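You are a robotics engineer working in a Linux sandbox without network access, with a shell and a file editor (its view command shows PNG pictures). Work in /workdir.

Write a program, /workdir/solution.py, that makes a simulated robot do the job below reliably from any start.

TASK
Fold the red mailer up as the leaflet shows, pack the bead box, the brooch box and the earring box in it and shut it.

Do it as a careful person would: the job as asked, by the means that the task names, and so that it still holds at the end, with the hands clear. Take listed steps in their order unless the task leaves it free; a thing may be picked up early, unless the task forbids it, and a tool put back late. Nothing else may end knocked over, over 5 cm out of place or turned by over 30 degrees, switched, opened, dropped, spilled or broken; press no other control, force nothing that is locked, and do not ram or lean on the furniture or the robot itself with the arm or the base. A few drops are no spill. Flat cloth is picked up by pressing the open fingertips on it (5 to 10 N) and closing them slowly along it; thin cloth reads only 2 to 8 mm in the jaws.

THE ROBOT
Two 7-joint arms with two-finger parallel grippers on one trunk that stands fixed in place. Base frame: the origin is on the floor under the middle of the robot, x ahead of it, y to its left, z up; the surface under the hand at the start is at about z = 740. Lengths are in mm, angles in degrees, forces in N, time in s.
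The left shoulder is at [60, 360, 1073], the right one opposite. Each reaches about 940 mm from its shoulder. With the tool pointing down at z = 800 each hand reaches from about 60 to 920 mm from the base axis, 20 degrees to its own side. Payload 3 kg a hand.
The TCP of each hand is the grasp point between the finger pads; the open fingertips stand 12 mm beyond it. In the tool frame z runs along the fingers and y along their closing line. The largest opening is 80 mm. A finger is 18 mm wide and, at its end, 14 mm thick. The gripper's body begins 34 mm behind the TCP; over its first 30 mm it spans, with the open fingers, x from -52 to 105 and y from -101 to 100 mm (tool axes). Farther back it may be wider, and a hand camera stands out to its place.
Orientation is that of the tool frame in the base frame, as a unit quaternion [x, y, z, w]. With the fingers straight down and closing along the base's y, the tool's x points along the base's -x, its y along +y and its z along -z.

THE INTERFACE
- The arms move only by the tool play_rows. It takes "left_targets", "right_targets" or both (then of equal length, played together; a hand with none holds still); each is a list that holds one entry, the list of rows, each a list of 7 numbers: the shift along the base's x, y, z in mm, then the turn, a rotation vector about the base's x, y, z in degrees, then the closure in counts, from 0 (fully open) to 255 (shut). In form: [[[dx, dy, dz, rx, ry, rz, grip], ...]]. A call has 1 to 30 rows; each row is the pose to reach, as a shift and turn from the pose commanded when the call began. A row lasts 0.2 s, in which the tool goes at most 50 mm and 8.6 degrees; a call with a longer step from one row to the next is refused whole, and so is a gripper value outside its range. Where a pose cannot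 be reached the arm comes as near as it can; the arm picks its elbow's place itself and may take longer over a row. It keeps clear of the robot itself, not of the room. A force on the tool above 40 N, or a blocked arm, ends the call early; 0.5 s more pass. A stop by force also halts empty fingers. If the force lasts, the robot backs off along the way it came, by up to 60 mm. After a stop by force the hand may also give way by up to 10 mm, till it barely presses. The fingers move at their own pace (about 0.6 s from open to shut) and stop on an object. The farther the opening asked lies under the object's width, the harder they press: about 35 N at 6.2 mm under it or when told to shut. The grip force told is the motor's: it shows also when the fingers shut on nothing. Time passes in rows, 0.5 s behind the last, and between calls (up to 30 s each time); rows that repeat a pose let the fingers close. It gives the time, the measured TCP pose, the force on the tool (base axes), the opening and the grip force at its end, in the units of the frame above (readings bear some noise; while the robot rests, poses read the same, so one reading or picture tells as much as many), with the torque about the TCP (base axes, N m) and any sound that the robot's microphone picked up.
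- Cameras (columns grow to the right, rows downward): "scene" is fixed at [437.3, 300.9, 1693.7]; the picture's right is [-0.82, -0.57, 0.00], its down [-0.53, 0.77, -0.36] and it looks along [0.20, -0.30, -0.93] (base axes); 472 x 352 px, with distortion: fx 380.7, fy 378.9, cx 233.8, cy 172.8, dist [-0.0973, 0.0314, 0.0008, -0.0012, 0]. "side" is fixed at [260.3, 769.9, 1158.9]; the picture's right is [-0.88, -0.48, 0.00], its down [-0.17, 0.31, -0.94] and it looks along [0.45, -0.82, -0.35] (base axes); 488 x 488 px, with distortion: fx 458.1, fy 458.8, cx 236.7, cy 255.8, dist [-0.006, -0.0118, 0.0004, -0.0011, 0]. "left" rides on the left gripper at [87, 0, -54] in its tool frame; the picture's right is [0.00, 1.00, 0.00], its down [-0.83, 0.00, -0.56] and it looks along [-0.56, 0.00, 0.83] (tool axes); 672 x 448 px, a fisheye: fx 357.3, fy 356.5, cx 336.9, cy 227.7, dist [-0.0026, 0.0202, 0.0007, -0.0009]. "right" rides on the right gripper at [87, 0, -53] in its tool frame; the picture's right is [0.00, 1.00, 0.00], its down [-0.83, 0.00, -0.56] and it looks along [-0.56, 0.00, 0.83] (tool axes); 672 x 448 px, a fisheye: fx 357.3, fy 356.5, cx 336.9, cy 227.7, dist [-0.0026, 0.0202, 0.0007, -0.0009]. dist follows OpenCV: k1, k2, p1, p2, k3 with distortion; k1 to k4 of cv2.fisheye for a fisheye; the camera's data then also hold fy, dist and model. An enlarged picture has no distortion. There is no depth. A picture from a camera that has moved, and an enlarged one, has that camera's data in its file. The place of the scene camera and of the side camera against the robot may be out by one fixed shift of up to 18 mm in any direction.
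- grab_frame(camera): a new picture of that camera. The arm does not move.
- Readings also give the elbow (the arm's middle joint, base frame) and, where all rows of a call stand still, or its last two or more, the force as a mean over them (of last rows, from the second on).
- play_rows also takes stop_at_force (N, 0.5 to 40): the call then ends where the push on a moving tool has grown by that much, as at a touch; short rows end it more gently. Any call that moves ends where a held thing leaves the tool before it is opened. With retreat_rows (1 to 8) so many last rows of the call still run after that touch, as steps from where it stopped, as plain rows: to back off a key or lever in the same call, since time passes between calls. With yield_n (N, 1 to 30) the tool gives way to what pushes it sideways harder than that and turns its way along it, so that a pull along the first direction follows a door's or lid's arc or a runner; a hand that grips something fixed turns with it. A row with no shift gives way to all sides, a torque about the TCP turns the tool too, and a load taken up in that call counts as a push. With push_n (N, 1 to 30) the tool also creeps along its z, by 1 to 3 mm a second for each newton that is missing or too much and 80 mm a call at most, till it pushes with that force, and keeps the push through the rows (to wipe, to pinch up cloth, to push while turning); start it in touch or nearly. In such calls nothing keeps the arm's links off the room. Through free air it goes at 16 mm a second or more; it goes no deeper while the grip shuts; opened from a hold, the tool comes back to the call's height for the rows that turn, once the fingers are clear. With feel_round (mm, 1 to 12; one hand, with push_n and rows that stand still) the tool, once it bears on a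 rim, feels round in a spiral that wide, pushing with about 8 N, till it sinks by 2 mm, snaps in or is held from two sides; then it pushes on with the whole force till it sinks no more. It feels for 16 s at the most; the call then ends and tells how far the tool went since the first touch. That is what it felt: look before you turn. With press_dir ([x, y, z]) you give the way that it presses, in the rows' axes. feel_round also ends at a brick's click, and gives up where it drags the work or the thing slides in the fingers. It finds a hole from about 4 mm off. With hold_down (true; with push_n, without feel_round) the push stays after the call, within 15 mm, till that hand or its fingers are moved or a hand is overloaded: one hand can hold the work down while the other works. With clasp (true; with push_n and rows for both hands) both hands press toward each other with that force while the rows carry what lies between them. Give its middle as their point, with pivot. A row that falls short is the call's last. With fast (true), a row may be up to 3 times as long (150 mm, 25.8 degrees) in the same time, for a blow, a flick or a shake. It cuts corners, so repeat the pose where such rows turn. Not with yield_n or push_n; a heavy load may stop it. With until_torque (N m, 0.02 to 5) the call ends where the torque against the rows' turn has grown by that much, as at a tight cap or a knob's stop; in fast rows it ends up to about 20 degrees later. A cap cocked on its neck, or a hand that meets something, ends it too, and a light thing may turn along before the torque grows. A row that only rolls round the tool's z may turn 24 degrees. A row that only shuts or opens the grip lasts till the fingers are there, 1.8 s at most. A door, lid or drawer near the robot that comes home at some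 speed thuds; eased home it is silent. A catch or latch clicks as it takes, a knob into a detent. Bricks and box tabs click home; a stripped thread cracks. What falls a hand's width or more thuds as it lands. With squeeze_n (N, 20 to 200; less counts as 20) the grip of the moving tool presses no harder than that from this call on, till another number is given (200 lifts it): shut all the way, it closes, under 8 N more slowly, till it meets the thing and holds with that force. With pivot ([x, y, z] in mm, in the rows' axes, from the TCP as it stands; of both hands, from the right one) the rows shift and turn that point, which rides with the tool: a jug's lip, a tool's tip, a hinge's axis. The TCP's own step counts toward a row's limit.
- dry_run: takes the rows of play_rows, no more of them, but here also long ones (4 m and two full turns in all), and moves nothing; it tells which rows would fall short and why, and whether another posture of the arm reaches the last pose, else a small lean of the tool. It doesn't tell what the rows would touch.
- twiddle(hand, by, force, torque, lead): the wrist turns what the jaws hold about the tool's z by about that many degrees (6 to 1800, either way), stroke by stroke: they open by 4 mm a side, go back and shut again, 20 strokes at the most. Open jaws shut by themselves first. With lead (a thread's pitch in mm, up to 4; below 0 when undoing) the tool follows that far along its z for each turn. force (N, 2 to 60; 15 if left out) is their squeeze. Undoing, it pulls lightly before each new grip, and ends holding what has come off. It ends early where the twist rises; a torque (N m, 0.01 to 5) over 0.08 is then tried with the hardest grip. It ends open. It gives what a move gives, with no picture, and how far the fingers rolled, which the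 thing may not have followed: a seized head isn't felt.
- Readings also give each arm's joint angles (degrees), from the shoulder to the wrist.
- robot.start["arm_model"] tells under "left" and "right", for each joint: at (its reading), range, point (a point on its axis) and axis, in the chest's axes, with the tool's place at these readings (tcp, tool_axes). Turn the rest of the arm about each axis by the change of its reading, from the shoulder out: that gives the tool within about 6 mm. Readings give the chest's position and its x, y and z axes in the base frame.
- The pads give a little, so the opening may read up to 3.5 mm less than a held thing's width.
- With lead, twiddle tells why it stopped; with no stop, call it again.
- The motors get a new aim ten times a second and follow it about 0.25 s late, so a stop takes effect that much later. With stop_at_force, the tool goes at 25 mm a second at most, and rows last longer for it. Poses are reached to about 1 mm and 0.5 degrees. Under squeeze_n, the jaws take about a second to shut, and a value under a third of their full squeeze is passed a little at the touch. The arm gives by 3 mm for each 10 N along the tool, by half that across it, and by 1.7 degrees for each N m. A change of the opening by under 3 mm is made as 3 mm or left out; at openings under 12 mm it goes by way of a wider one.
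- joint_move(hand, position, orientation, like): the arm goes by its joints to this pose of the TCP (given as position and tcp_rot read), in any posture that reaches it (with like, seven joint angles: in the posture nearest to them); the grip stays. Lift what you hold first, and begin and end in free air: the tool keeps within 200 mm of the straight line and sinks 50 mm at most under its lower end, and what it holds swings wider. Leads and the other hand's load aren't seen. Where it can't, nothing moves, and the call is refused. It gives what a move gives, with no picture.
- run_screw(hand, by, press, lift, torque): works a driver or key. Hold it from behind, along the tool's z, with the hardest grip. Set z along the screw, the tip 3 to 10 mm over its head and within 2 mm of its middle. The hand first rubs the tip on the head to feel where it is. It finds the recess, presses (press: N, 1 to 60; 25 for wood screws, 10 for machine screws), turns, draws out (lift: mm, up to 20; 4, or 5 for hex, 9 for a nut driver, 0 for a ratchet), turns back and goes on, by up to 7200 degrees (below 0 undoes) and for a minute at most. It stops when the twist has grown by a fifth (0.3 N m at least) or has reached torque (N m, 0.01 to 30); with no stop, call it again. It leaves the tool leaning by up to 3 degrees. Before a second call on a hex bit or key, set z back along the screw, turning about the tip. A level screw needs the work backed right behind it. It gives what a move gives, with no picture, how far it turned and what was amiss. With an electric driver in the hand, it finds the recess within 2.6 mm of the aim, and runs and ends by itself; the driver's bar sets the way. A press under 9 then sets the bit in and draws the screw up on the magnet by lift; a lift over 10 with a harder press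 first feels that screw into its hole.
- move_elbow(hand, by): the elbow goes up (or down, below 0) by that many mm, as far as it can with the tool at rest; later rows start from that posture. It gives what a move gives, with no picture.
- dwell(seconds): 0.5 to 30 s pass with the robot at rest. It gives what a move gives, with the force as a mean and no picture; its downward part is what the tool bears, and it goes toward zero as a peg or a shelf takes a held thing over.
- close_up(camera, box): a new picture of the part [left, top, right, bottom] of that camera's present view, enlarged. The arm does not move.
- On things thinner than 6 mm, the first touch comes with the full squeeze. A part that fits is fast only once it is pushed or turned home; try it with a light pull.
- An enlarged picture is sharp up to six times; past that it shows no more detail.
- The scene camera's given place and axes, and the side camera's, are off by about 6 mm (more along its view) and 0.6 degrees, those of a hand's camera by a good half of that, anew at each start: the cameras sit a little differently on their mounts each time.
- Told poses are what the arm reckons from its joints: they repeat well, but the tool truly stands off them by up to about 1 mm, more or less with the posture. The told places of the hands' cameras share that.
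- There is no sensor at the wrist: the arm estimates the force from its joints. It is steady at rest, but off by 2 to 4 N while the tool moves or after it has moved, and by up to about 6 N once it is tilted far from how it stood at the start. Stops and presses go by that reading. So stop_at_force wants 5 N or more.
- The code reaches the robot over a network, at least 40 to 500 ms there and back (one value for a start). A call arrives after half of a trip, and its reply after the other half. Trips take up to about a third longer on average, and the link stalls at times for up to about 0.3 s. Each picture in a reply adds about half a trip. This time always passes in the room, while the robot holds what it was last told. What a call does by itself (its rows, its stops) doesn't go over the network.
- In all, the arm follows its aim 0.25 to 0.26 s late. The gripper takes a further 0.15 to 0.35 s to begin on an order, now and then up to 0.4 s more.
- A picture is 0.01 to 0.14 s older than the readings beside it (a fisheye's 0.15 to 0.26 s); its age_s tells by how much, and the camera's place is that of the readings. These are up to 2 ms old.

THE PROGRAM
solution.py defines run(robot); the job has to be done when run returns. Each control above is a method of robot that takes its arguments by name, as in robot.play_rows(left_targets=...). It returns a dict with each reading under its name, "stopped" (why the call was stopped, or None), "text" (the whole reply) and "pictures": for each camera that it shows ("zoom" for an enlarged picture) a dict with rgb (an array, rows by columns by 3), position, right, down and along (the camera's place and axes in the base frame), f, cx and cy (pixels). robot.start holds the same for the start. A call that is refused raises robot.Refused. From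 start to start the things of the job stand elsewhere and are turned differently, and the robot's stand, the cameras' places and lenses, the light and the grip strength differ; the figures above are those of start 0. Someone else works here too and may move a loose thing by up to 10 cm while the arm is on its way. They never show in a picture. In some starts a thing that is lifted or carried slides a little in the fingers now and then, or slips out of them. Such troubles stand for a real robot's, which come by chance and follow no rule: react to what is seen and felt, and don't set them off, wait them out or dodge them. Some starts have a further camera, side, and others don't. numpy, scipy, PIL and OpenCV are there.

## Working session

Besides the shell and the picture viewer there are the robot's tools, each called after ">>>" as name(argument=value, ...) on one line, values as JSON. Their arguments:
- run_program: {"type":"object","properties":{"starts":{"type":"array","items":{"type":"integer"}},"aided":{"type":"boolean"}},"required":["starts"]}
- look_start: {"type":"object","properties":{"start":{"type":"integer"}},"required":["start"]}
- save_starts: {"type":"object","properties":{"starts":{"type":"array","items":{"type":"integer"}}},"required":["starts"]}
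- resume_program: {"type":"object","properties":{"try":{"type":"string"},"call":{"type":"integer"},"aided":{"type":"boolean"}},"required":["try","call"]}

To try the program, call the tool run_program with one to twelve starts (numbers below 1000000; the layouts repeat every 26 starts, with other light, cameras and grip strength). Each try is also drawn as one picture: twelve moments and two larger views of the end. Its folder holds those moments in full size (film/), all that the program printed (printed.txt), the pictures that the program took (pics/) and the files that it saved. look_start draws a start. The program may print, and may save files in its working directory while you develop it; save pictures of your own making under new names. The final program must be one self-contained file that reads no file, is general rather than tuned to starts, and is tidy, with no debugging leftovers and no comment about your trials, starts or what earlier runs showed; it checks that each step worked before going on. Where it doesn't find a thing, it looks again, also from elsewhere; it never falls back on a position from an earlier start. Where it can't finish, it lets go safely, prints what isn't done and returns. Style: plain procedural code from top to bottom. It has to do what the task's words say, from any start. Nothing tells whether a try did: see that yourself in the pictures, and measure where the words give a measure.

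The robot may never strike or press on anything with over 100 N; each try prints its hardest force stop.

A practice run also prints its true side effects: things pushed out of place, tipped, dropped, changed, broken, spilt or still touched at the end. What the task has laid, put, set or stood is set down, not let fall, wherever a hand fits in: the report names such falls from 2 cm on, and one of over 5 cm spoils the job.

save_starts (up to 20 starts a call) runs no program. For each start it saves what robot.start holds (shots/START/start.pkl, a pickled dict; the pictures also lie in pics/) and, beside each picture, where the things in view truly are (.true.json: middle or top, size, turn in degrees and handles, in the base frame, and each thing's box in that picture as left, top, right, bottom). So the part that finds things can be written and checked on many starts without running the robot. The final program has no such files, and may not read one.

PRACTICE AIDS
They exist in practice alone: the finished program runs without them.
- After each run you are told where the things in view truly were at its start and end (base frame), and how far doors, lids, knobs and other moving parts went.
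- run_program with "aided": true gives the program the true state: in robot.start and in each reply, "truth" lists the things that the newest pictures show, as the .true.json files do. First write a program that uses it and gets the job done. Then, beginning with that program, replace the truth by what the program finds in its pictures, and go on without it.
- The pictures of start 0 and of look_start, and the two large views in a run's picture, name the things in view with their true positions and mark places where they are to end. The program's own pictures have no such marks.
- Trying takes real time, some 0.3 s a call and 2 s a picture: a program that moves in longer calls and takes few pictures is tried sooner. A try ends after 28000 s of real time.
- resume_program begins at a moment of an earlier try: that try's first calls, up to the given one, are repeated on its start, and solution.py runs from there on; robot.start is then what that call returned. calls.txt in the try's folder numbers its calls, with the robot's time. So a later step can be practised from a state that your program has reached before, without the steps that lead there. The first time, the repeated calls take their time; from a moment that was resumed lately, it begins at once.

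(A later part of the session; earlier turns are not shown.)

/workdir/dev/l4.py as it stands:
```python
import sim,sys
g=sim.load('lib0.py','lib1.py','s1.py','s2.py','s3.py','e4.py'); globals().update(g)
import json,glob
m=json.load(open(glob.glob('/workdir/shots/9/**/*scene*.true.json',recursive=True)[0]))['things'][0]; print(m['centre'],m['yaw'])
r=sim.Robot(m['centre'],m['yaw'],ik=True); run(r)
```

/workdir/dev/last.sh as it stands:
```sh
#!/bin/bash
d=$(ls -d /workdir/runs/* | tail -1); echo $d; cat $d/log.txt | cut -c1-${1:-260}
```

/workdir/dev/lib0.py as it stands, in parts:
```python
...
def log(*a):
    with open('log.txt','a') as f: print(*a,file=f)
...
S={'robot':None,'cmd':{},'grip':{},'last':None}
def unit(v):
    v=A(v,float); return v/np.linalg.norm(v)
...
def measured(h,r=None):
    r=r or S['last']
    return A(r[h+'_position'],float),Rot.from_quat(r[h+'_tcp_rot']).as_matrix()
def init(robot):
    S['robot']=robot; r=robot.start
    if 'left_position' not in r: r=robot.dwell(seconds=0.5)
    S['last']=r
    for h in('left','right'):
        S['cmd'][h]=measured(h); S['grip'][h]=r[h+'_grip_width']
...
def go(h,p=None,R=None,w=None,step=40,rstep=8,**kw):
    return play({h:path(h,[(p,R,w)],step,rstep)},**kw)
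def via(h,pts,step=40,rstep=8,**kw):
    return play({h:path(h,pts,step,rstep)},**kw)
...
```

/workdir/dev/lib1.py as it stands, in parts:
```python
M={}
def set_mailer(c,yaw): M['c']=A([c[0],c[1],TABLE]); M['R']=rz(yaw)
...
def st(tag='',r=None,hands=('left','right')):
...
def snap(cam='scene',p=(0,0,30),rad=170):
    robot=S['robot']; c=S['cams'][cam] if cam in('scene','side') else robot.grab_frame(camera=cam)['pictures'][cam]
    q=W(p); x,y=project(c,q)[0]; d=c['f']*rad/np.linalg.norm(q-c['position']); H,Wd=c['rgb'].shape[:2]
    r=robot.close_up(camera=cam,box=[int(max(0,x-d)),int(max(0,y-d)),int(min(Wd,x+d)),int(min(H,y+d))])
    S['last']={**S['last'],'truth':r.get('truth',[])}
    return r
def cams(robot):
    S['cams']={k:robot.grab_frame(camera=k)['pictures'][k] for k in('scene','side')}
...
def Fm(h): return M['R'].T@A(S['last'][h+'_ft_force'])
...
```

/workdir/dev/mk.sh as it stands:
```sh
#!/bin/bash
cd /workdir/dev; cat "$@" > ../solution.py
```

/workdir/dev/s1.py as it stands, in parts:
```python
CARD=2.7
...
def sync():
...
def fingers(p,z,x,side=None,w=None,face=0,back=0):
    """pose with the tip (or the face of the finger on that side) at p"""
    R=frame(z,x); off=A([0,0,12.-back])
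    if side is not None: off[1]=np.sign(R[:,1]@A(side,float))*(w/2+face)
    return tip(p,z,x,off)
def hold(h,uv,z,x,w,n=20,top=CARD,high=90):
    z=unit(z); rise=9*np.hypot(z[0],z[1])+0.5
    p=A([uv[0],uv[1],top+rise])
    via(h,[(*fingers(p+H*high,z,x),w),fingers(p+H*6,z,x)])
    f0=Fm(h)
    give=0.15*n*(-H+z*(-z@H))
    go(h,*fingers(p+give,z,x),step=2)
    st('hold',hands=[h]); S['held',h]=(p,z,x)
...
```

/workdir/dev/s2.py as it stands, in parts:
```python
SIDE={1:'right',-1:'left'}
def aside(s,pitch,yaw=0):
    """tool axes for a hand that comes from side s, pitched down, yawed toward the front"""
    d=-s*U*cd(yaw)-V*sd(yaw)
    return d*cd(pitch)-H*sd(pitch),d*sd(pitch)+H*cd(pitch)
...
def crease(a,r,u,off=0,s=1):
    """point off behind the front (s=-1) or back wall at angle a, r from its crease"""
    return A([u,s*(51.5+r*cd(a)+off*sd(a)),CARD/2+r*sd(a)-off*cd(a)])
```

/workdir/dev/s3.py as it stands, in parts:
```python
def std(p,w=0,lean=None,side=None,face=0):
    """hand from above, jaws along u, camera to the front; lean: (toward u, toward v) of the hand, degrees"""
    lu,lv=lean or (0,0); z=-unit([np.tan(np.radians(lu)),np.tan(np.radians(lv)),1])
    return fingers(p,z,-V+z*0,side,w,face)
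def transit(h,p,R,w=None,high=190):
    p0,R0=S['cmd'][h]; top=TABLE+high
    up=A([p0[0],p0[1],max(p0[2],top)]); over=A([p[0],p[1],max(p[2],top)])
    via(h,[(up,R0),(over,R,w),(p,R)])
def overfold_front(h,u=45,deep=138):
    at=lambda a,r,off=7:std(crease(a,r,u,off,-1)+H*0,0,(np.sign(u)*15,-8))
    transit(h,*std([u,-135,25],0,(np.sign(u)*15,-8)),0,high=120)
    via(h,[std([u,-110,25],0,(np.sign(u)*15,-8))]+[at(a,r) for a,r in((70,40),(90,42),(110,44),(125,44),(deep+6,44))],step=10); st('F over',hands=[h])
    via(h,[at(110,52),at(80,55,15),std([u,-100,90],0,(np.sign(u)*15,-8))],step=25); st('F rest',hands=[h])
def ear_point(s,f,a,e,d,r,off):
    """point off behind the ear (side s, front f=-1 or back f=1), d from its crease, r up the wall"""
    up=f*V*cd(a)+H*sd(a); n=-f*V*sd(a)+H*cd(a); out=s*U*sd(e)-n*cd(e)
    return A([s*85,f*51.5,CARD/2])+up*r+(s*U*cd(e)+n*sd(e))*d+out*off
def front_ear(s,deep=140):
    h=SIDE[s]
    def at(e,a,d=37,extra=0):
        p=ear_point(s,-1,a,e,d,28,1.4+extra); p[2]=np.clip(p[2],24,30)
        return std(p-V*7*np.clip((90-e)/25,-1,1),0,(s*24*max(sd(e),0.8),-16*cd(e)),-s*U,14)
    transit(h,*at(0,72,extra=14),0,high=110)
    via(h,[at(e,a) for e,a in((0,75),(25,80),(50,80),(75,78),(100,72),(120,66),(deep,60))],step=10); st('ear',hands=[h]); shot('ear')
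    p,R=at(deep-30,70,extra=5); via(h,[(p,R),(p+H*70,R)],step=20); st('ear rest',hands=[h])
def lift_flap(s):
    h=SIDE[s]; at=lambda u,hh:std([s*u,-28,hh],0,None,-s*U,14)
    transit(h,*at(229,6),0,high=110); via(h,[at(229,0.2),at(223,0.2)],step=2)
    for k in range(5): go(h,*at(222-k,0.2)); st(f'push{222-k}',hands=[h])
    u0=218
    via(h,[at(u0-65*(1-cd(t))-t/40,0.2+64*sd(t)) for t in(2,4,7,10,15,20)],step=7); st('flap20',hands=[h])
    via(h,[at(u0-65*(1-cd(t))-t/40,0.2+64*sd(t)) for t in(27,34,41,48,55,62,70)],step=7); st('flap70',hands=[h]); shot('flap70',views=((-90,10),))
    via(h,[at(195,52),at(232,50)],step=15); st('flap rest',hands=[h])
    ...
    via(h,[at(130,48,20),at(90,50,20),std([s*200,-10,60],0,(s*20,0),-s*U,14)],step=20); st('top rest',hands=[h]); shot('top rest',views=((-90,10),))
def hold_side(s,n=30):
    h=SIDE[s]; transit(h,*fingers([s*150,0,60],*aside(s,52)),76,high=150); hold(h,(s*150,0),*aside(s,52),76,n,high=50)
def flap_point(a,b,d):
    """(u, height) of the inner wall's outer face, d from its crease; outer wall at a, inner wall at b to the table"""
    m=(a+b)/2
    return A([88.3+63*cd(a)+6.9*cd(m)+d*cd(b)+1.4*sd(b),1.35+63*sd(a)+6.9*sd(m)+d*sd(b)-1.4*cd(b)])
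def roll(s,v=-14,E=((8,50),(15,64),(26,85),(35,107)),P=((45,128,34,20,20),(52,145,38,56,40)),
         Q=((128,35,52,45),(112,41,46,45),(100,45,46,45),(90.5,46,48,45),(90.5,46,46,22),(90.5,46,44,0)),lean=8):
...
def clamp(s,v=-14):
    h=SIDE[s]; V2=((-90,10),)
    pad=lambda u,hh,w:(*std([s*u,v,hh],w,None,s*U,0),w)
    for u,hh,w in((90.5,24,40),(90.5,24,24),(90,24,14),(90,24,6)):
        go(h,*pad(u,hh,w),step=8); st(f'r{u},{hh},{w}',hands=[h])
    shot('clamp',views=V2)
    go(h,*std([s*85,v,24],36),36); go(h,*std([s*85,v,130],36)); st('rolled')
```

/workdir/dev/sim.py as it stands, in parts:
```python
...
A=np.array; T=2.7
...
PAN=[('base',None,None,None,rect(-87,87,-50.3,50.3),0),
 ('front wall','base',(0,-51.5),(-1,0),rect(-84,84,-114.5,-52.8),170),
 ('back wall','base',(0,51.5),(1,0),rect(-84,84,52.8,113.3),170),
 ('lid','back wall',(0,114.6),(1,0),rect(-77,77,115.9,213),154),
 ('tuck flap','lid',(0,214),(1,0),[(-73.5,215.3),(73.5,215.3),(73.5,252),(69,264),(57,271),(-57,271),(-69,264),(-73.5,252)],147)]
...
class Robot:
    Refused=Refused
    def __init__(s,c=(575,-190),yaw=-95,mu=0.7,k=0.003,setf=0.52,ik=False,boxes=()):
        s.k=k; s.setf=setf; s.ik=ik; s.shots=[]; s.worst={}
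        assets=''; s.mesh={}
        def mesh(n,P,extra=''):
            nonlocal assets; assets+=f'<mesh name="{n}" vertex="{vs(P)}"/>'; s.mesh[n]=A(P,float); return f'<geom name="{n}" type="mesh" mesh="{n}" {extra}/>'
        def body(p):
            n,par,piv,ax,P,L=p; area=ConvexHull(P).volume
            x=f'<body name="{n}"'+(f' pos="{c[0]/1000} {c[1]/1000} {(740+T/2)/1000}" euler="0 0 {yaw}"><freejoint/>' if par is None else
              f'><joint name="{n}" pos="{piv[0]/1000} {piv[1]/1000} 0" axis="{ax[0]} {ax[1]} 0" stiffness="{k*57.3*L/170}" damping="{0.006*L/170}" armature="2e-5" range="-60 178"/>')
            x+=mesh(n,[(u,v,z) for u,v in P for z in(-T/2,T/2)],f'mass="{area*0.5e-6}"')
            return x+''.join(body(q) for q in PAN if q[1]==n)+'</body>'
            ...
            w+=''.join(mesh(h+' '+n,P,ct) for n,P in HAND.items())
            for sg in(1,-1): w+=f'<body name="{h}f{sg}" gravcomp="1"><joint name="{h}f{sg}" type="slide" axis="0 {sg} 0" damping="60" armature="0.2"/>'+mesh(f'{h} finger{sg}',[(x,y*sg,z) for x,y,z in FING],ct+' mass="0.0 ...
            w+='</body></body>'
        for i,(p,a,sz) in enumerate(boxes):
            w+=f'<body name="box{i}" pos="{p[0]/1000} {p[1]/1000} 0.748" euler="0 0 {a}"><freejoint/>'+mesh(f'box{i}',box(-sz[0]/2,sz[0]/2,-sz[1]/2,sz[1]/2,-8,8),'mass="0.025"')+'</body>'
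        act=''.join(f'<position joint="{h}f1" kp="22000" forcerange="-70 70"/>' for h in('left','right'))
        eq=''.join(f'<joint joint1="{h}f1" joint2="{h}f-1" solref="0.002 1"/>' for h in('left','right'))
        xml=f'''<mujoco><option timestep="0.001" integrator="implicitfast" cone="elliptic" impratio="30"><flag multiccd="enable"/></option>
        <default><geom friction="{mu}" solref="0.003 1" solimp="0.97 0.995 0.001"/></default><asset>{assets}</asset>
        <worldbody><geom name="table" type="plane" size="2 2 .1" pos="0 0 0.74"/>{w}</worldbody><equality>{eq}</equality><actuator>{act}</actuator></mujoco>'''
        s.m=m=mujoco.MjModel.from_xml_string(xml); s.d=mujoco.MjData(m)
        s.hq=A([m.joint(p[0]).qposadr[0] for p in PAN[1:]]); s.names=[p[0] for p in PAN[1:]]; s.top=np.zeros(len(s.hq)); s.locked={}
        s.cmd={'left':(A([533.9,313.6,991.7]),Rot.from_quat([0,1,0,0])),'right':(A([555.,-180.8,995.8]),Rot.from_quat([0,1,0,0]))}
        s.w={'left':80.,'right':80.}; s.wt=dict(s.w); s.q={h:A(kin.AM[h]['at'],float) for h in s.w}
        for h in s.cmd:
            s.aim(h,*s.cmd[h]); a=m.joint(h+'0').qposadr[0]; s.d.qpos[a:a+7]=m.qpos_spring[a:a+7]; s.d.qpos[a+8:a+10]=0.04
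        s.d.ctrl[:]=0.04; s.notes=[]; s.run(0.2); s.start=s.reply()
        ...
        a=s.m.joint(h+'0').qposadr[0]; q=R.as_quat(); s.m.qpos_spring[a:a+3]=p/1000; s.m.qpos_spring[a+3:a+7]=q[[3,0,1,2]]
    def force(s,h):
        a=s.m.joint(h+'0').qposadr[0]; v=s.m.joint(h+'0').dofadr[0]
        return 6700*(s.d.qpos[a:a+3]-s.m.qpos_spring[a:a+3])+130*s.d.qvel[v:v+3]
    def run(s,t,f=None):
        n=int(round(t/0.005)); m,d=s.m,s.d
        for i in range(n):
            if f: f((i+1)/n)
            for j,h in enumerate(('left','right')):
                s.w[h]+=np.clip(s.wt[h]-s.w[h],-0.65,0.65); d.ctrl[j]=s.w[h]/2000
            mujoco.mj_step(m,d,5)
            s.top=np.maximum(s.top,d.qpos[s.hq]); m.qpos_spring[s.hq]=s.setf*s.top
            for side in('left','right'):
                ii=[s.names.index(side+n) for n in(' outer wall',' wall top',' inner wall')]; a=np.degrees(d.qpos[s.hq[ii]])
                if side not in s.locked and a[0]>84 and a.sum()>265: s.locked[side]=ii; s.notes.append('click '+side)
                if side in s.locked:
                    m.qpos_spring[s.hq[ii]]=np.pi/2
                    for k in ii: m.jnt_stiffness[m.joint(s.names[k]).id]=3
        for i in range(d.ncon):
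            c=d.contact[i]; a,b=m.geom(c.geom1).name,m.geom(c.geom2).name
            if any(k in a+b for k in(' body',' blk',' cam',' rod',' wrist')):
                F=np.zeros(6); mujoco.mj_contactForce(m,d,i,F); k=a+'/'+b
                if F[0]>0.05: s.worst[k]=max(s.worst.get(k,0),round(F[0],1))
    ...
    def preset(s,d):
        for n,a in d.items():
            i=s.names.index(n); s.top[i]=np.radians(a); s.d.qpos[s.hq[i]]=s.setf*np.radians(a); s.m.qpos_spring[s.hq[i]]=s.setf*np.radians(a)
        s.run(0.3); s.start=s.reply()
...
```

>>> run_program(starts=[9], aided=true)

```text
start 9: the program crashed; ended at 62 s after 38 calls; force stops 0; side effects: order box left roll is still touched; order box left inner is still touched; picture: runs/016_start9/film.png
truly, at the start (base frame, mm): red mailer middle [593.0, -130.0, 741.0], turned -87.0 degrees; bead box middle [564.0, 173.0, 754.0], turned 173.0 degrees; red mailer inside top [597.0, -130.0, 743.0], turned -87.0 degrees; brooch box middle [580.0, 250.0, 754.0], turned 168.0 degrees; earring box middle [596.0, 326.0, 754.0], turned 164.0 degrees; red mailer right back ear middle [680.0, -234.0, 741.0], turned to 0.0 degrees (shut 90.0, open 0.0); red mailer right outer wall middle [599.0, -250.0, 741.0], turned to -0.0 degrees (shut 90.0, open 0.0); red mailer back wall middle [677.0, -126.0, 741.0], turned to -0.0 degrees (shut 90.0, open 0.0); red mailer right wall top middle [601.0, -285.0, 741.0], turned to -0.0 degrees (shut 90.0, open 0.0); red mailer right inner wall middle [603.0, -319.0, 741.0], turned to -0.0 degrees (shut 90.0, open 0.0); red mailer right lid wing middle [762.0, -222.0, 741.0], turned to 0.0 degrees (shut 90.0, open 0.0); red mailer right front ear middle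 [517.0, -242.0, 741.0], turned to -0.0 degrees (shut 90.0, open 0.0); red mailer lid middle [758.0, -122.0, 741.0], turned to -0.0 degrees (shut 90.0, open 0.0); red mailer front wall middle [511.0, -134.0, 741.0], turned to 0.0 degrees (shut 90.0, open 0.0); red mailer left back ear middle [670.0, -19.0, 741.0], turned to 0.0 degrees (shut 90.0, open 0.0); red mailer left outer wall middle [588.0, -10.0, 741.0], turned to -0.0 degrees (shut 90.0, open 0.0)
truly, at the end (base frame, mm): red mailer middle [657.0, -130.0, 742.0], turned -69.0 degrees; bead box middle [564.0, 173.0, 754.0], turned 173.0 degrees; red mailer inside top [661.0, -128.0, 743.0], turned -69.0 degrees; brooch box middle [580.0, 250.0, 754.0], turned 168.0 degrees; earring box middle [596.0, 326.0, 754.0], turned 164.0 degrees; red mailer left wall top middle [603.0, 15.0, 741.0], turned to -0.2 degrees (shut 90.0, open 0.0); red mailer left inner wall middle [591.0, 47.0, 741.0], turned to 0.3 degrees (shut 90.0, open 0.0); red mailer left outer wall middle [615.0, -17.0, 741.0], turned to -0.0 degrees (shut 90.0, open 0.0); red mailer right front ear middle [621.0, -258.0, 753.0], turned to -1.5 degrees (shut 90.0, open 0.0); red mailer right outer wall middle [700.0, -242.0, 742.0], turned to 0.1 degrees (shut 90.0, open 0.0); red mailer front wall middle [583.0, -158.0, 755.0], turned to 24.6 degrees (shut 90.0, open 0.0); red mailer left front ear middle [546.0, -57.0, 754.0], turned to -0.2 degrees (shut 90.0, open 0.0); red mailer right wall top middle [712.0, -275.0, 742.0], turned to -0.0 degrees (shut 90.0, open 0.0); red mailer left back ear middle [696.0, 0.0, 742.0], turned to 1.3 degrees (shut 90.0, open 0.0); red mailer right inner wall middle [724.0, -306.0, 742.0], turned to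 -0.1 degrees (shut 90.0, open 0.0); red mailer right back ear middle [772.0, -202.0, 742.0], turned to 0.1 degrees (shut 90.0, open 0.0)
truly, parts that move: red mailer right back ear turns from 90 (shut) to 0 (open) degrees: 0 at the start, 0 to 0.1 on the way, 0.1 at the end; red mailer right outer wall turns from 90 (shut) to 0 (open) degrees: -0 at the start, -0 to 0.1 on the way, 0.1 at the end; red mailer back wall turns from 90 (shut) to 0 (open) degrees: -0 at the start, -0.1 to -0 on the way, -0.1 at the end; red mailer right wall top turns from 90 (shut) to 0 (open) degrees: -0 at the start, -0 to -0 on the way, -0 at the end; red mailer right inner wall turns from 90 (shut) to 0 (open) degrees: -0 at the start, -0.1 to -0 on the way, -0.1 at the end; red mailer right lid wing turns from 90 (shut) to 0 (open) degrees: 0 at the start, 0 to 0.1 on the way, 0.1 at the end; red mailer right front ear turns from 90 (shut) to 0 (open) degrees: -0 at the start, -2.2 to -0 on the way, -1.5 at the end; red mailer lid turns from 90 (shut) to 0 (open) degrees: -0 at the start, -0 to -0 on the way, 0 at the end
Traceback (most recent call last):
  File "solution.py", line 306, in run
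    overfold_front('right'); look(); front_ear(1); look()
                                     ~~~~~~~~~^^^
  File "solution.py", line 263, in front_ear
    via(h,[at(e,a) for e,a in((0,75),(25,80),(50,80),(75,78),(100,72),(120,66),(deep,60))],step=10); st('ear',hands=[h]); shot('ear')
                                                                                                                          ~~~~^^^^^^^
  File "solution.py", line 205, in shot
    if hasattr(S['robot'],'shot'): S['robot'].shot(tag,**k)
                                   ~~~~~~~~~~~~~~~^^^^^^^^^
TypeError: Robot.__getattr__.<locals>.call() takes 0 positional arguments but 1 was given
```

```bash
cd /workdir/dev; ./last.sh 200
```

```text
/workdir/runs/016_start9
hold t8 r:49,50,8 F-0,-1,13 w80  M-0,1,1 y-87  q[-1,42,13,110,49,35,53]
felt13 t23 l:-36,-161,1 F-2,-8,0 w79  M0,5,1 y-88  q[35,40,15,114,-21,28,-22]
arc t28 l:-36,-117,60 F-2,-5,4 w79  M0,7,1 y-89 F=71 q[30,36,18,111,-18,36,-27]
rest t30 l:-36,-178,90 F-0,0,-1 w80 r:50,52,8 F0,6,9 w80  M0,7,1 y-89 F=33 q[32,28,21,120,-16,35,-23] [-1,43,13,109,49,35,53]
hold t46 l:-149,1,7 F-4,-4,13 w76  M1,6,2 y-89 F=33 q[10,43,21,112,70,20,51]
F over t53 r:46,-21,36 F2,-6,7 w0  M0,58,1 y-69 F=63 q[13,29,8,130,42,12,-21]
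F rest t55 r:46,-101,90 F-1,2,-2 w0  M0,58,2 y-70 F=33 q[13,12,12,147,46,11,-20]
ear t61 r:71,-38,26 F-0,1,-1 w0  M0,-0,2 y-69 F=25 q[12,43,-2,98,22,56,-27]
```

```bash
cd /workdir/dev; cut -c1-60 ../runs/016_start9/calls.txt | sed -n '24,34p'; python3 - <<'E'
s=open('s2.py').read()
s=s.replace("if hasattr(S['robot'],'shot')","if hasattr(type(S['robot']),'shot')")
open('s2.py','w').write(s)
s=open('s3.py').read()
a=s.index('def overfold_front'); b=s.index('def ear_point')
s=s[:a]+'''def overfold_front(h,u=30,deep=138,rest=35):
    ln=(np.sign(u)*12,-5)
    edge=lambda a:std(crease(a,63,u,1.4,-1)-V*8-H*20,0,ln)
    at=lambda a,r,off=7:std(crease(a,r,u,off,-1),0,ln)
    transit(h,*std([u,-128,17],0,ln),0,high=120)
    via(h,[edge(a) for a in(rest,rest+12,60,72,85)],step=10); st('F85',hands=[h])
    via(h,[at(a,r) for a,r in((100,43),(112,43),(125,44),(deep+6,44))],step=10); st('F over',hands=[h])
    via(h,[at(110,52),at(80,55,15),std([u,-100,90],0,ln)],step=25); st('F rest',hands=[h])
'''+s[b:]
a=s.index('def hold_side'); b=s.index('def flap_point')
s=s[:a]+'''def hold(h,uv,z,x,w,n=25,top=CARD,high=90):
    z=unit(z); p=A([uv[0],uv[1],top+7*np.hypot(z[0],z[1])])
    via(h,[(*fingers(p+H*high,z,x),w),fingers(p+H*5,z,x)]); f0=Fm(h)[2]; give=0.15*(-H+z*(-z@H)); asked=0
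    for k in range(4):
        asked+=0.9*(n-(Fm(h)[2]-f0)); go(h,*fingers(p+give*asked,z,x),step=2)
        log('  press',round(asked),np.round(Fm(h)),round(f0),np.round(M['R'].T@(measured(h)[0]-S['cmd'][h][0]),1))
        if Fm(h)[2]-f0>n-3: break
    st('hold',hands=[h])
def hold_side(s,n=28):
    h=SIDE[s]; transit(h,*fingers([s*150,0,60],*aside(s,52)),76,high=150); hold(h,(s*150,0),*aside(s,52),76,n,high=50)
'''+s[b:]
open('s3.py','w').write(s)
s=open('sim.py').read()
s=s.replace("mu=0.7,k=0.003","mu=1.0,k=0.003").replace('''ct='contype="2" conaffinity="1"\'''','''ct=f'contype="2" conaffinity="1" friction="{mu}"\'''').replace('<default><geom friction="{mu}"','<default><geom friction="{min(mu,0.6)}"')
open('sim.py','w').write(s)
E
python3 l4.py | cut -c1-150
```

```text
24 30.0 s play_rows
25 31.5 s play_rows
26 32.8 s play_rows
27 34.4 s play_rows
28 41.1 s play_rows
29 42.2 s play_rows
30 43.5 s play_rows
31 45.5 s play_rows
32 45.7 s close_up
33 49.7 s play_rows
34 53.4 s play_rows
[593.0, -130.0, 741.0] -87.0
  press 22 [-4.  0. 25.] 0 [1.  0.  5.9]
hold t7 r:49,50,7 F-4,0,25 w80  M0,0,1 y-87  q[0]
felt5 t14 l:-35,-168,0 F-1,-9,0 w79  M-0,0,1 y-87  q[0]
arc t18 l:-35,-125,60 F-0,-4,7 w80  M-0,0,1 y-87 F=72 q[0]
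rest t20 l:-35,-179,90 F-0,-0,0 w80 r:50,50,7 F-1,1,24 w80  M-0,0,1 y-87 F=37 q[0] [0]
  press 25 [ 3. -0. 27.] 0 [-1.3 -0.   6.2]
hold t34 l:-149,0,7 F3,-0,27 w76  M-0,0,1 y-87 F=37 Li=4 q[0]
F85 t40 r:30,-67,44 F0,-2,-0 w-0  M-0,0,2 y-87 F=84 Li=4 q[0]
F over t42 r:30,-21,33 F0,-5,2 w0  M0,5,1 y-85 F=138 Li=4 q[0]
F rest t44 r:30,-100,90 F0,-0,0 w0  M0,5,1 y-85 F=72 Li=5 q[0]
ear t49 r:71,-37,26 F3,1,0 w-0  M-0,0,1 y-85 F=67 Rfe=146 q[0]
ear rest t51 r:91,-21,95 F0,0,0 w0  M0,0,1 y-85 F=72 Rfe=76 q[0]
push222 t55 r:236,-28,0 F0,-0,0 w-0  M0,0,1 y-85 F=72 Rfe=76 q[0]
push221 t56 r:235,-28,0 F0,-0,0 w-0  M0,0,1 y-85 F=72 Rfe=76 q[0]
push220 t57 r:234,-28,0 F1,0,0 w-0  M0,0,1 y-85 F=72 Rfe=76 q[0]
push219 t57 r:234,-28,0 F5,-0,0 w-0  M0,0,1 y-85 F=72 Rfe=76 q[0]
push218 t58 r:233,-28,0 F9,-0,1 w-1  M-0,0,1 y-85 F=72 Rfe=76 q[0]
flap20 t60 r:229,-28,23 F8,-0,3 w-1  M-0,-0,1 y-85 F=72 Rfe=76 Ri=21 q[0]
flap70 t63 r:188,-28,62 F2,-0,6 w-0  M-0,-0,1 y-85 F=72 Rfe=76 Rt=17 Ri=58 q[0]
flap rest t64 r:246,-28,50 F0,-0,-0 w-0  M-0,0,1 y-85 F=72 Rfe=76 Rt=8 Ri=30 q[0]
edge t69 r:144,-14,71 F1,0,0 w-0  M-0,0,1 y-85 F=72 Rfe=76 Ro=31 Rt=38 Ri=47 q[0]
p45,128 t70 r:136,-14,72 F1,-0,0 w20  M-0,0,1 y-85 F=72 Rfe=76 Ro=44 Rt=38 Ri=46 q[0]
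p52,145 t72 r:128,-14,54 F1,-0,1 w56  M-0,0,1 y-85 F=72 Rfe=76 Ro=54 Rt=45 Ri=48 q[0]
q128,45 t73 r:110,-14,54 F1,-0,1 w52  M-0,0,1 y-85 F=71 Rfe=79 Ro=65 Rt=49 Ri=49 q[0]
q112,45 t74 r:96,-14,58 F1,-0,1 w46  M-0,0,1 y-85 F=70 Rfe=83 Ro=75 Rt=47 Ri=46 q[0]
q100,45 t75 r:84,-14,61 F1,0,0 w46  M-0,0,1 y-85 F=70 Rfe=85 Ro=81 Rt=42 Ri=43 q[0]
q90.5,45 t76 r:74,-14,63 F2,0,0 w48  M-0,0,1 y-85 F=71 Rfe=88 Ro=88 Rt=36 Ri=40 q[0]
q90.5,22 t77 r:69,-14,55 F1,0,1 w46  M-0,0,1 y-85 F=71 Rfe=89 Ro=89 Rt=51 Ri=50 q[0]
q90.5,0 t79 r:69,-14,46 F1,0,1 w44  M-0,0,1 y-85 F=71 Rfe=91 Ro=89 Rt=62 Ri=60 q[0]
r90.5,24,40 t80 r:71,-14,25 F2,-0,3 w40  M-0,0,1 y-85 F=71 Rfe=91 Ro=89 Rt=70 Ri=75 q[0]
r90.5,24,24 t81 r:79,-14,25 F2,-0,3 w25  M-0,0,1 y-85 F=71 Rfe=88 Ro=88 Rt=68 Ri=93 q[0]
r90,24,14 t81 r:83,-14,25 F2,-0,3 w15  M-0,0,1 y-85 F=71 Rfe=89 Ro=89 Rt=68 Ri=105 q[0]
  ! 82.1 click right
r90,24,6 t82 r:86,-14,25 F-6,0,2 w9  M-0,0,1 y-85 F=70 Rfe=88 Ro=88 Rt=85 Ri=96 q[0]
rolled t84 l:-150,-1,7 F-1,-0,25 w76 r:85,-14,130 F0,0,0 w36  M-0,0,1 y-85 F=70 Rfe=88 Ro=88 Rt=82 Ri=90 q[0] [0]
end t84 l:-150,-1,7 F-1,-0,25 w76 r:85,-14,130 F0,0,0 w36  M-0,0,1 y-85 F=70 Rfe=88 Ro=88 Rt=82 Ri=90 q[0] [0]
```

```bash
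cd /workdir/dev; cat > e4.py <<'E'
def look(): snap(); sync()
def run(robot):
    init(robot); S['q']=0; cams(robot); set_mailer((593,-130),-87); look()
    hold_side(-1); look()
    overfold_front('right',rest=33); look(); front_ear(1); look()
    lift_flap(1); snap('side'); roll(1); snap('side'); clamp(1); snap('side'); snap('right',(85,0,40),90); st('end')
E
./mk.sh lib0.py lib1.py s1.py s2.py s3.py e4.py
```

```text
(no output)
```

>>> resume_program(try="016_start9", call=27, aided=true)

```text
start 9: the program ran to its end; ended at 111 s after 50 calls; force stops 0; side effects: order box left roll is still touched; picture: runs/017_start9/film.png
truly, at the start (base frame, mm): red mailer middle [593.0, -130.0, 741.0], turned -87.0 degrees; bead box middle [564.0, 173.0, 754.0], turned 173.0 degrees; red mailer inside top [597.0, -130.0, 743.0], turned -87.0 degrees; brooch box middle [580.0, 250.0, 754.0], turned 168.0 degrees; earring box middle [596.0, 326.0, 754.0], turned 164.0 degrees; red mailer right back ear middle [680.0, -234.0, 741.0], turned to 0.0 degrees (shut 90.0, open 0.0); red mailer right outer wall middle [599.0, -250.0, 741.0], turned to -0.0 degrees (shut 90.0, open 0.0); red mailer back wall middle [677.0, -126.0, 741.0], turned to -0.0 degrees (shut 90.0, open 0.0); red mailer right wall top middle [601.0, -285.0, 741.0], turned to -0.0 degrees (shut 90.0, open 0.0); red mailer right inner wall middle [603.0, -319.0, 741.0], turned to -0.0 degrees (shut 90.0, open 0.0); red mailer right lid wing middle [762.0, -222.0, 741.0], turned to 0.0 degrees (shut 90.0, open 0.0); red mailer right front ear middle [517.0, -242.0, 741.0], turned to -0.0 degrees (shut 90.0, open 0.0); red mailer lid middle [758.0, -122.0, 741.0],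 turned to -0.0 degrees (shut 90.0, open 0.0); red mailer front wall middle [511.0, -134.0, 741.0], turned to 0.0 degrees (shut 90.0, open 0.0); red mailer left back ear middle [670.0, -19.0, 741.0], turned to 0.0 degrees (shut 90.0, open 0.0); red mailer left outer wall middle [588.0, -10.0, 741.0], turned to -0.0 degrees (shut 90.0, open 0.0)
truly, at the end (base frame, mm): red mailer middle [599.0, -132.0, 742.0], turned -90.0 degrees; bead box middle [564.0, 173.0, 754.0], turned 173.0 degrees; red mailer inside top [603.0, -132.0, 743.0], turned -90.0 degrees; brooch box middle [580.0, 250.0, 754.0], turned 168.0 degrees; earring box middle [596.0, 326.0, 754.0], turned 164.0 degrees; red mailer left wall top middle [598.0, 22.0, 741.0], turned to 0.1 degrees (shut 90.0, open 0.0); red mailer left inner wall middle [598.0, 56.0, 742.0], turned to 0.3 degrees (shut 90.0, open 0.0); red mailer left outer wall middle [598.0, -12.0, 741.0], turned to -0.1 degrees (shut 90.0, open 0.0); red mailer left front ear middle [535.0, -25.0, 769.0], turned to -1.3 degrees (shut 90.0, open 0.0); red mailer left back ear middle [680.0, -24.0, 742.0], turned to 1.3 degrees (shut 90.0, open 0.0); red mailer right front ear middle [557.0, -227.0, 777.0], turned to 66.2 degrees (shut 90.0, open 0.0); red mailer right inner wall middle [600.0, -292.0, 776.0], turned to 77.4 degrees (shut 90.0, open 0.0); red mailer right outer wall middle [600.0, -252.0, 743.0], turned to 2.8 degrees (shut 90.0, open 0.0); red mailer front wall middle [536.0, -133.0, 771.0], turned to 68.5 degrees (shut 90.0, open 0.0); red mailer right wall top middle [600.0, -287.0, 745.0], turned to 6.5 degrees (shut 90.0, open 0.0); red mailer right back ear middle [682.0, -239.0, 742.0], turned to 0.1 degrees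 (shut 90.0, open 0.0)
truly, parts that move: red mailer right back ear turns from 90 (shut) to 0 (open) degrees: 0 at the start, 0 to 0.1 on the way, 0.1 at the end; red mailer right outer wall turns from 90 (shut) to 0 (open) degrees: -0 at the start, -0.1 to 17.7 on the way, 2.8 at the end; red mailer back wall turns from 90 (shut) to 0 (open) degrees: -0 at the start, -0.1 to -0 on the way, -0.1 at the end; red mailer right wall top turns from 90 (shut) to 0 (open) degrees: -0 at the start, -0 to 18.9 on the way, 6.5 at the end; red mailer right inner wall turns from 90 (shut) to 0 (open) degrees: -0 at the start, -0 to 136.3 on the way, 77.4 at the end; red mailer right lid wing turns from 90 (shut) to 0 (open) degrees: 0 at the start, 0 to 0.1 on the way, 0.1 at the end; red mailer right front ear turns from 90 (shut) to 0 (open) degrees: -0 at the start, -1.4 to 148.7 on the way, 66.2 at the end; red mailer lid turns from 90 (shut) to 0 (open) degrees: -0 at the start, -0 to -0 on the way, 0 at the end
```

```bash
cd /workdir/dev; ./last.sh 200
```

```text
/workdir/runs/017_start9
  press 25 [-5. -5. 16.] -1 [-1.2  0.4  7.1]
  press 35 [-6. -7. 21.] -1 [-2.   0.4  9.5]
  press 41 [-8. -9. 25.] -1 [-2.1  0.7 10.9]
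hold t48 l:-149,1,8 F-8,-9,25 w77  M1,-0,2 y-89 F=33
F85 t55 r:30,-67,44 F-1,-4,1 w0  M0,2,1 y-89 F=82
F over t57 r:30,-21,33 F0,-8,2 w0  M1,8,2 y-87 F=136
F rest t59 r:31,-101,89 F-2,0,-1 w0  M1,7,2 y-87 F=68
ear t65 r:71,-36,25 F2,1,1 w0  M-0,-0,2 y-87 F=66 Rfe=149
ear rest t66 r:91,-21,94 F-2,1,-1 w0  M-0,-0,2 y-87 F=63 Rfe=76
push222 t72 r:237,-28,1 F2,-2,3 w0  M0,0,2 y-88 F=63 Rfe=76
push221 t73 r:236,-28,1 F3,-1,3 w0  M0,0,2 y-88 F=63 Rfe=76
push220 t74 r:235,-28,1 F2,-2,3 w0  M0,0,2 y-88 F=63 Rfe=76
push219 t74 r:234,-28,1 F2,-2,3 w0  M0,0,2 y-88 F=63 Rfe=76
push218 t75 r:233,-28,0 F3,-2,3 w0  M0,0,2 y-88 F=63 Rfe=76
flap20 t77 r:230,-28,22 F5,-1,-2 w0  M0,-1,2 y-88 F=63 Rfe=76 Ro=4 Rt=6 Ri=6
flap70 t81 r:188,-28,62 F3,-1,3 w0  M0,-1,2 y-88 F=63 Rfe=76 Rt=17 Ri=58
flap rest t82 r:246,-28,50 F-3,-1,-0 w0  M0,-1,2 y-88 F=63 Rfe=76 Rt=5 Ri=26
edge t88 r:143,-14,70 F1,-0,-1 w0  M0,-1,6 y-88 F=63 Rfe=75 Ro=15 Rt=19 Ri=86
p45,128 t90 r:136,-14,72 F2,1,0 w20  M0,-1,9 y-88 F=63 Rfe=75 Ro=18 Rt=17 Ri=99
p52,145 t91 r:128,-14,54 F1,1,0 w56  M0,-1,2 y-88 F=63 Rfe=75 Ro=6 Rt=13 Ri=92
q128,45 t92 r:111,-14,53 F5,1,2 w53  M0,-1,2 y-88 F=63 Rfe=75 Ro=8 Rt=17 Ri=127
q112,45 t94 r:96,-14,57 F3,0,1 w46  M0,-1,2 y-88 F=63 Rfe=75 Ro=8 Rt=15 Ri=132
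q100,45 t95 r:84,-14,61 F3,2,1 w46  M0,-1,2 y-88 F=63 Rfe=75 Ro=8 Rt=14 Ri=134
q90.5,45 t97 r:74,-13,64 F3,3,3 w49  M0,-1,2 y-88 F=62 Rfe=80 Ro=8 Rt=14 Ri=136
q90.5,22 t98 r:70,-14,55 F-0,1,2 w46  M0,-1,2 y-88 F=60 Rfe=76 Ro=5 Rt=13 Ri=134
q90.5,0 t100 r:68,-14,46 F-2,-0,-1 w43  M0,-1,2 y-88 F=60 Rfe=76 Rt=6 Ri=77
r90.5,24,40 t103 r:72,-11,28 F1,6,6 w41  M-0,-7,2 y-90 F=83 Rfe=73 Rt=6 Ri=77
r90.5,24,24 t104 r:80,-11,26 F-1,5,3 w25  M-0,-7,2 y-90 F=84 Rfe=72 Rt=6 Ri=77
r90,24,14 t105 r:83,-11,27 F-1,4,3 w14  M1,-7,2 y-90 F=84 Rfe=74 Rt=6 Ri=77
r90,24,6 t107 r:87,-11,26 F-2,4,3 w7  M1,-8,2 y-90 F=85 Rfe=74 Rt=6 Ri=77
rolled t110 l:-149,0,8 F-4,-2,23 w77 r:85,-13,130 F-1,-1,-1 w37  M-0,-7,2 y-90 F=68 Rfe=66 Rt=6 Ri=77
end t110 l:-149,0,8 F-4,-2,23 w77 r:85,-13,130 F-1,-1,-1 w37  M-0,-7,2 y-90 F=68 Rfe=66 Rt=6 Ri=77
```

```bash
cd /workdir/dev; python3 - <<'E'
s=open('sim.py').read()
s=s.replace("k=0.003,setf=0.52","k=0.22,setf=0.55,peak=0.2").replace("s.k=k; s.setf=setf;","s.k=k; s.setf=setf; s.peak=peak;")
s=s.replace('stiffness="{k*57.3*L/170}" damping="{0.006*L/170}"','stiffness="{k*5.73*L/170}" damping="{0.006*L/170}" frictionloss="{0.008*L/170}"')
s=s.replace("s.locked={}\n","s.locked={}; s.hj=A([m.joint(p[0]).id for p in PAN[1:]]); s.My=A([p[5] for p in PAN[1:]])*k/170\n",1)
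s=s.replace("s.top=np.maximum(s.top,d.qpos[s.hq]); m.qpos_spring[s.hq]=s.setf*s.top","s.top=np.maximum(s.top,d.qpos[s.hq]); s.law()")
s=s.replace("    def force(s,h):","""    def law(s):
        t=np.degrees(s.top); rest=s.setf*np.maximum(0,t-7); t2=np.maximum(t,17)
        s.m.qpos_spring[s.hq]=np.radians(rest)
        s.m.jnt_stiffness[s.hj]=s.My*(1+s.peak*np.exp(-(t2-17)/30))/np.radians(t2-s.setf*(t2-7))
    def force(s,h):""")
s=s.replace("s.d.qpos[s.hq[i]]=s.setf*np.radians(a); s.m.qpos_spring[s.hq[i]]=s.setf*np.radians(a)","s.law(); s.d.qpos[s.hq[i]]=s.m.qpos_spring[s.hq[i]]")
open('sim.py','w').write(s)
E
for p in 0.2 0.6; do sed "s/ik=True/peak=$p/" l4.py > /tmp/l4.py; PYTHONPATH=. python3 /tmp/l4.py | cut -c1-110 | grep -E "F85|over|^ear|flap|edge|^p[45]|q128|q90.5,45"; done
```

```text
Traceback (most recent call last):
  File "/tmp/l4.py", line 1, in <module>
    import sim,sys
  File "/workdir/dev/sim.py", line 2, in <module>
    import numpy as np, mujoco, cv2, pickle, copy
ModuleNotFoundError: No module named 'cv2'
Traceback (most recent call last):
  File "/tmp/l4.py", line 1, in <module>
    import sim,sys
  File "/workdir/dev/sim.py", line 2, in <module>
    import numpy as np, mujoco, cv2, pickle, copy
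ModuleNotFoundError: No module named 'cv2'
```

```bash
cd /workdir/dev; for p in 0.2 0.6; do sed "s/ik=True/peak=$p/" l4.py > l4b.py; python3 l4b.py | cut -c1-110 | grep -E "F85|over|^ear|flap|edge|^p[45]|q128|q90.5,45"; done
```

```text
F85 t12 r:30,-66,44 F0,-0,0 w0  M-0,-0,1 y-87 
F over t14 r:30,-20,33 F-0,0,-0 w-0  M-0,-0,1 y-87 
ear t21 r:71,-37,25 F-0,-0,-0 w0  M0,-0,1 y-87 
ear rest t23 r:91,-21,95 F0,0,0 w0  M0,-0,1 y-87 
flap20 t32 r:229,-28,23 F10,-1,2 w-1  M-0,-0,1 y-87 Rt=9 Ri=9
flap70 t35 r:188,-28,62 F3,-0,4 w-0  M-0,-0,1 y-87 Rt=13 Ri=61
flap rest t36 r:246,-28,50 F0,-0,-0 w-0  M-0,-0,1 y-87 Rt=5 Ri=30
edge t41 r:144,-14,71 F3,0,1 w-0  M-1,-0,1 y-87 Ro=30 Rt=15 Ri=72
p45,128 t42 r:136,-14,73 F3,0,2 w20  M-1,-0,1 y-87 Ro=43 Rt=15 Ri=71
p52,145 t44 r:129,-14,55 F3,0,4 w56  M-1,-0,1 y-87 Ro=54 Rt=15 Ri=78
q128,45 t45 r:110,-14,55 F2,0,5 w52  M-1,-0,1 y-87 Ro=65 Rt=15 Ri=84
q90.5,45 t48 r:74,-14,63 F1,0,1 w48  M-1,-0,1 y-87 Ro=95 Rt=9 Ri=56
F85 t12 r:30,-66,44 F0,-0,0 w0  M-0,-0,1 y-87 
F over t14 r:30,-20,33 F-0,0,-0 w-0  M-0,-0,1 y-87 
ear t21 r:71,-37,25 F-0,-0,-0 w0  M0,-0,1 y-87 
ear rest t23 r:91,-21,95 F0,0,0 w0  M0,-0,1 y-87 
flap20 t32 r:230,-28,23 F13,-1,2 w-1  M-0,-0,1 y-87 Rt=7 Ri=7
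flap70 t35 r:188,-28,62 F4,-0,4 w-0  M-1,-0,1 y-87 Rt=12 Ri=62
flap rest t36 r:246,-28,50 F0,-0,-0 w-0  M-1,-0,1 y-87 Rt=5 Ri=30
edge t41 r:144,-14,71 F4,-0,1 w-0  M-1,-0,12 y-87 Ro=12 Rt=13 Ri=98
p45,128 t42 r:137,-14,73 F4,-0,1 w20  M-2,-0,16 y-87 Ro=14 Rt=13 Ri=111
p52,145 t44 r:129,-14,54 F2,0,2 w56  M-1,-0,2 y-87 Rt=9 Ri=95
q128,45 t45 r:111,-14,54 F7,0,2 w52  M-1,-0,1 y-87 Ro=8 Rt=13 Ri=123
q90.5,45 t48 r:74,-14,63 F3,0,1 w48  M-1,-0,1 y-87 Ro=9 Rt=12 Ri=137
```

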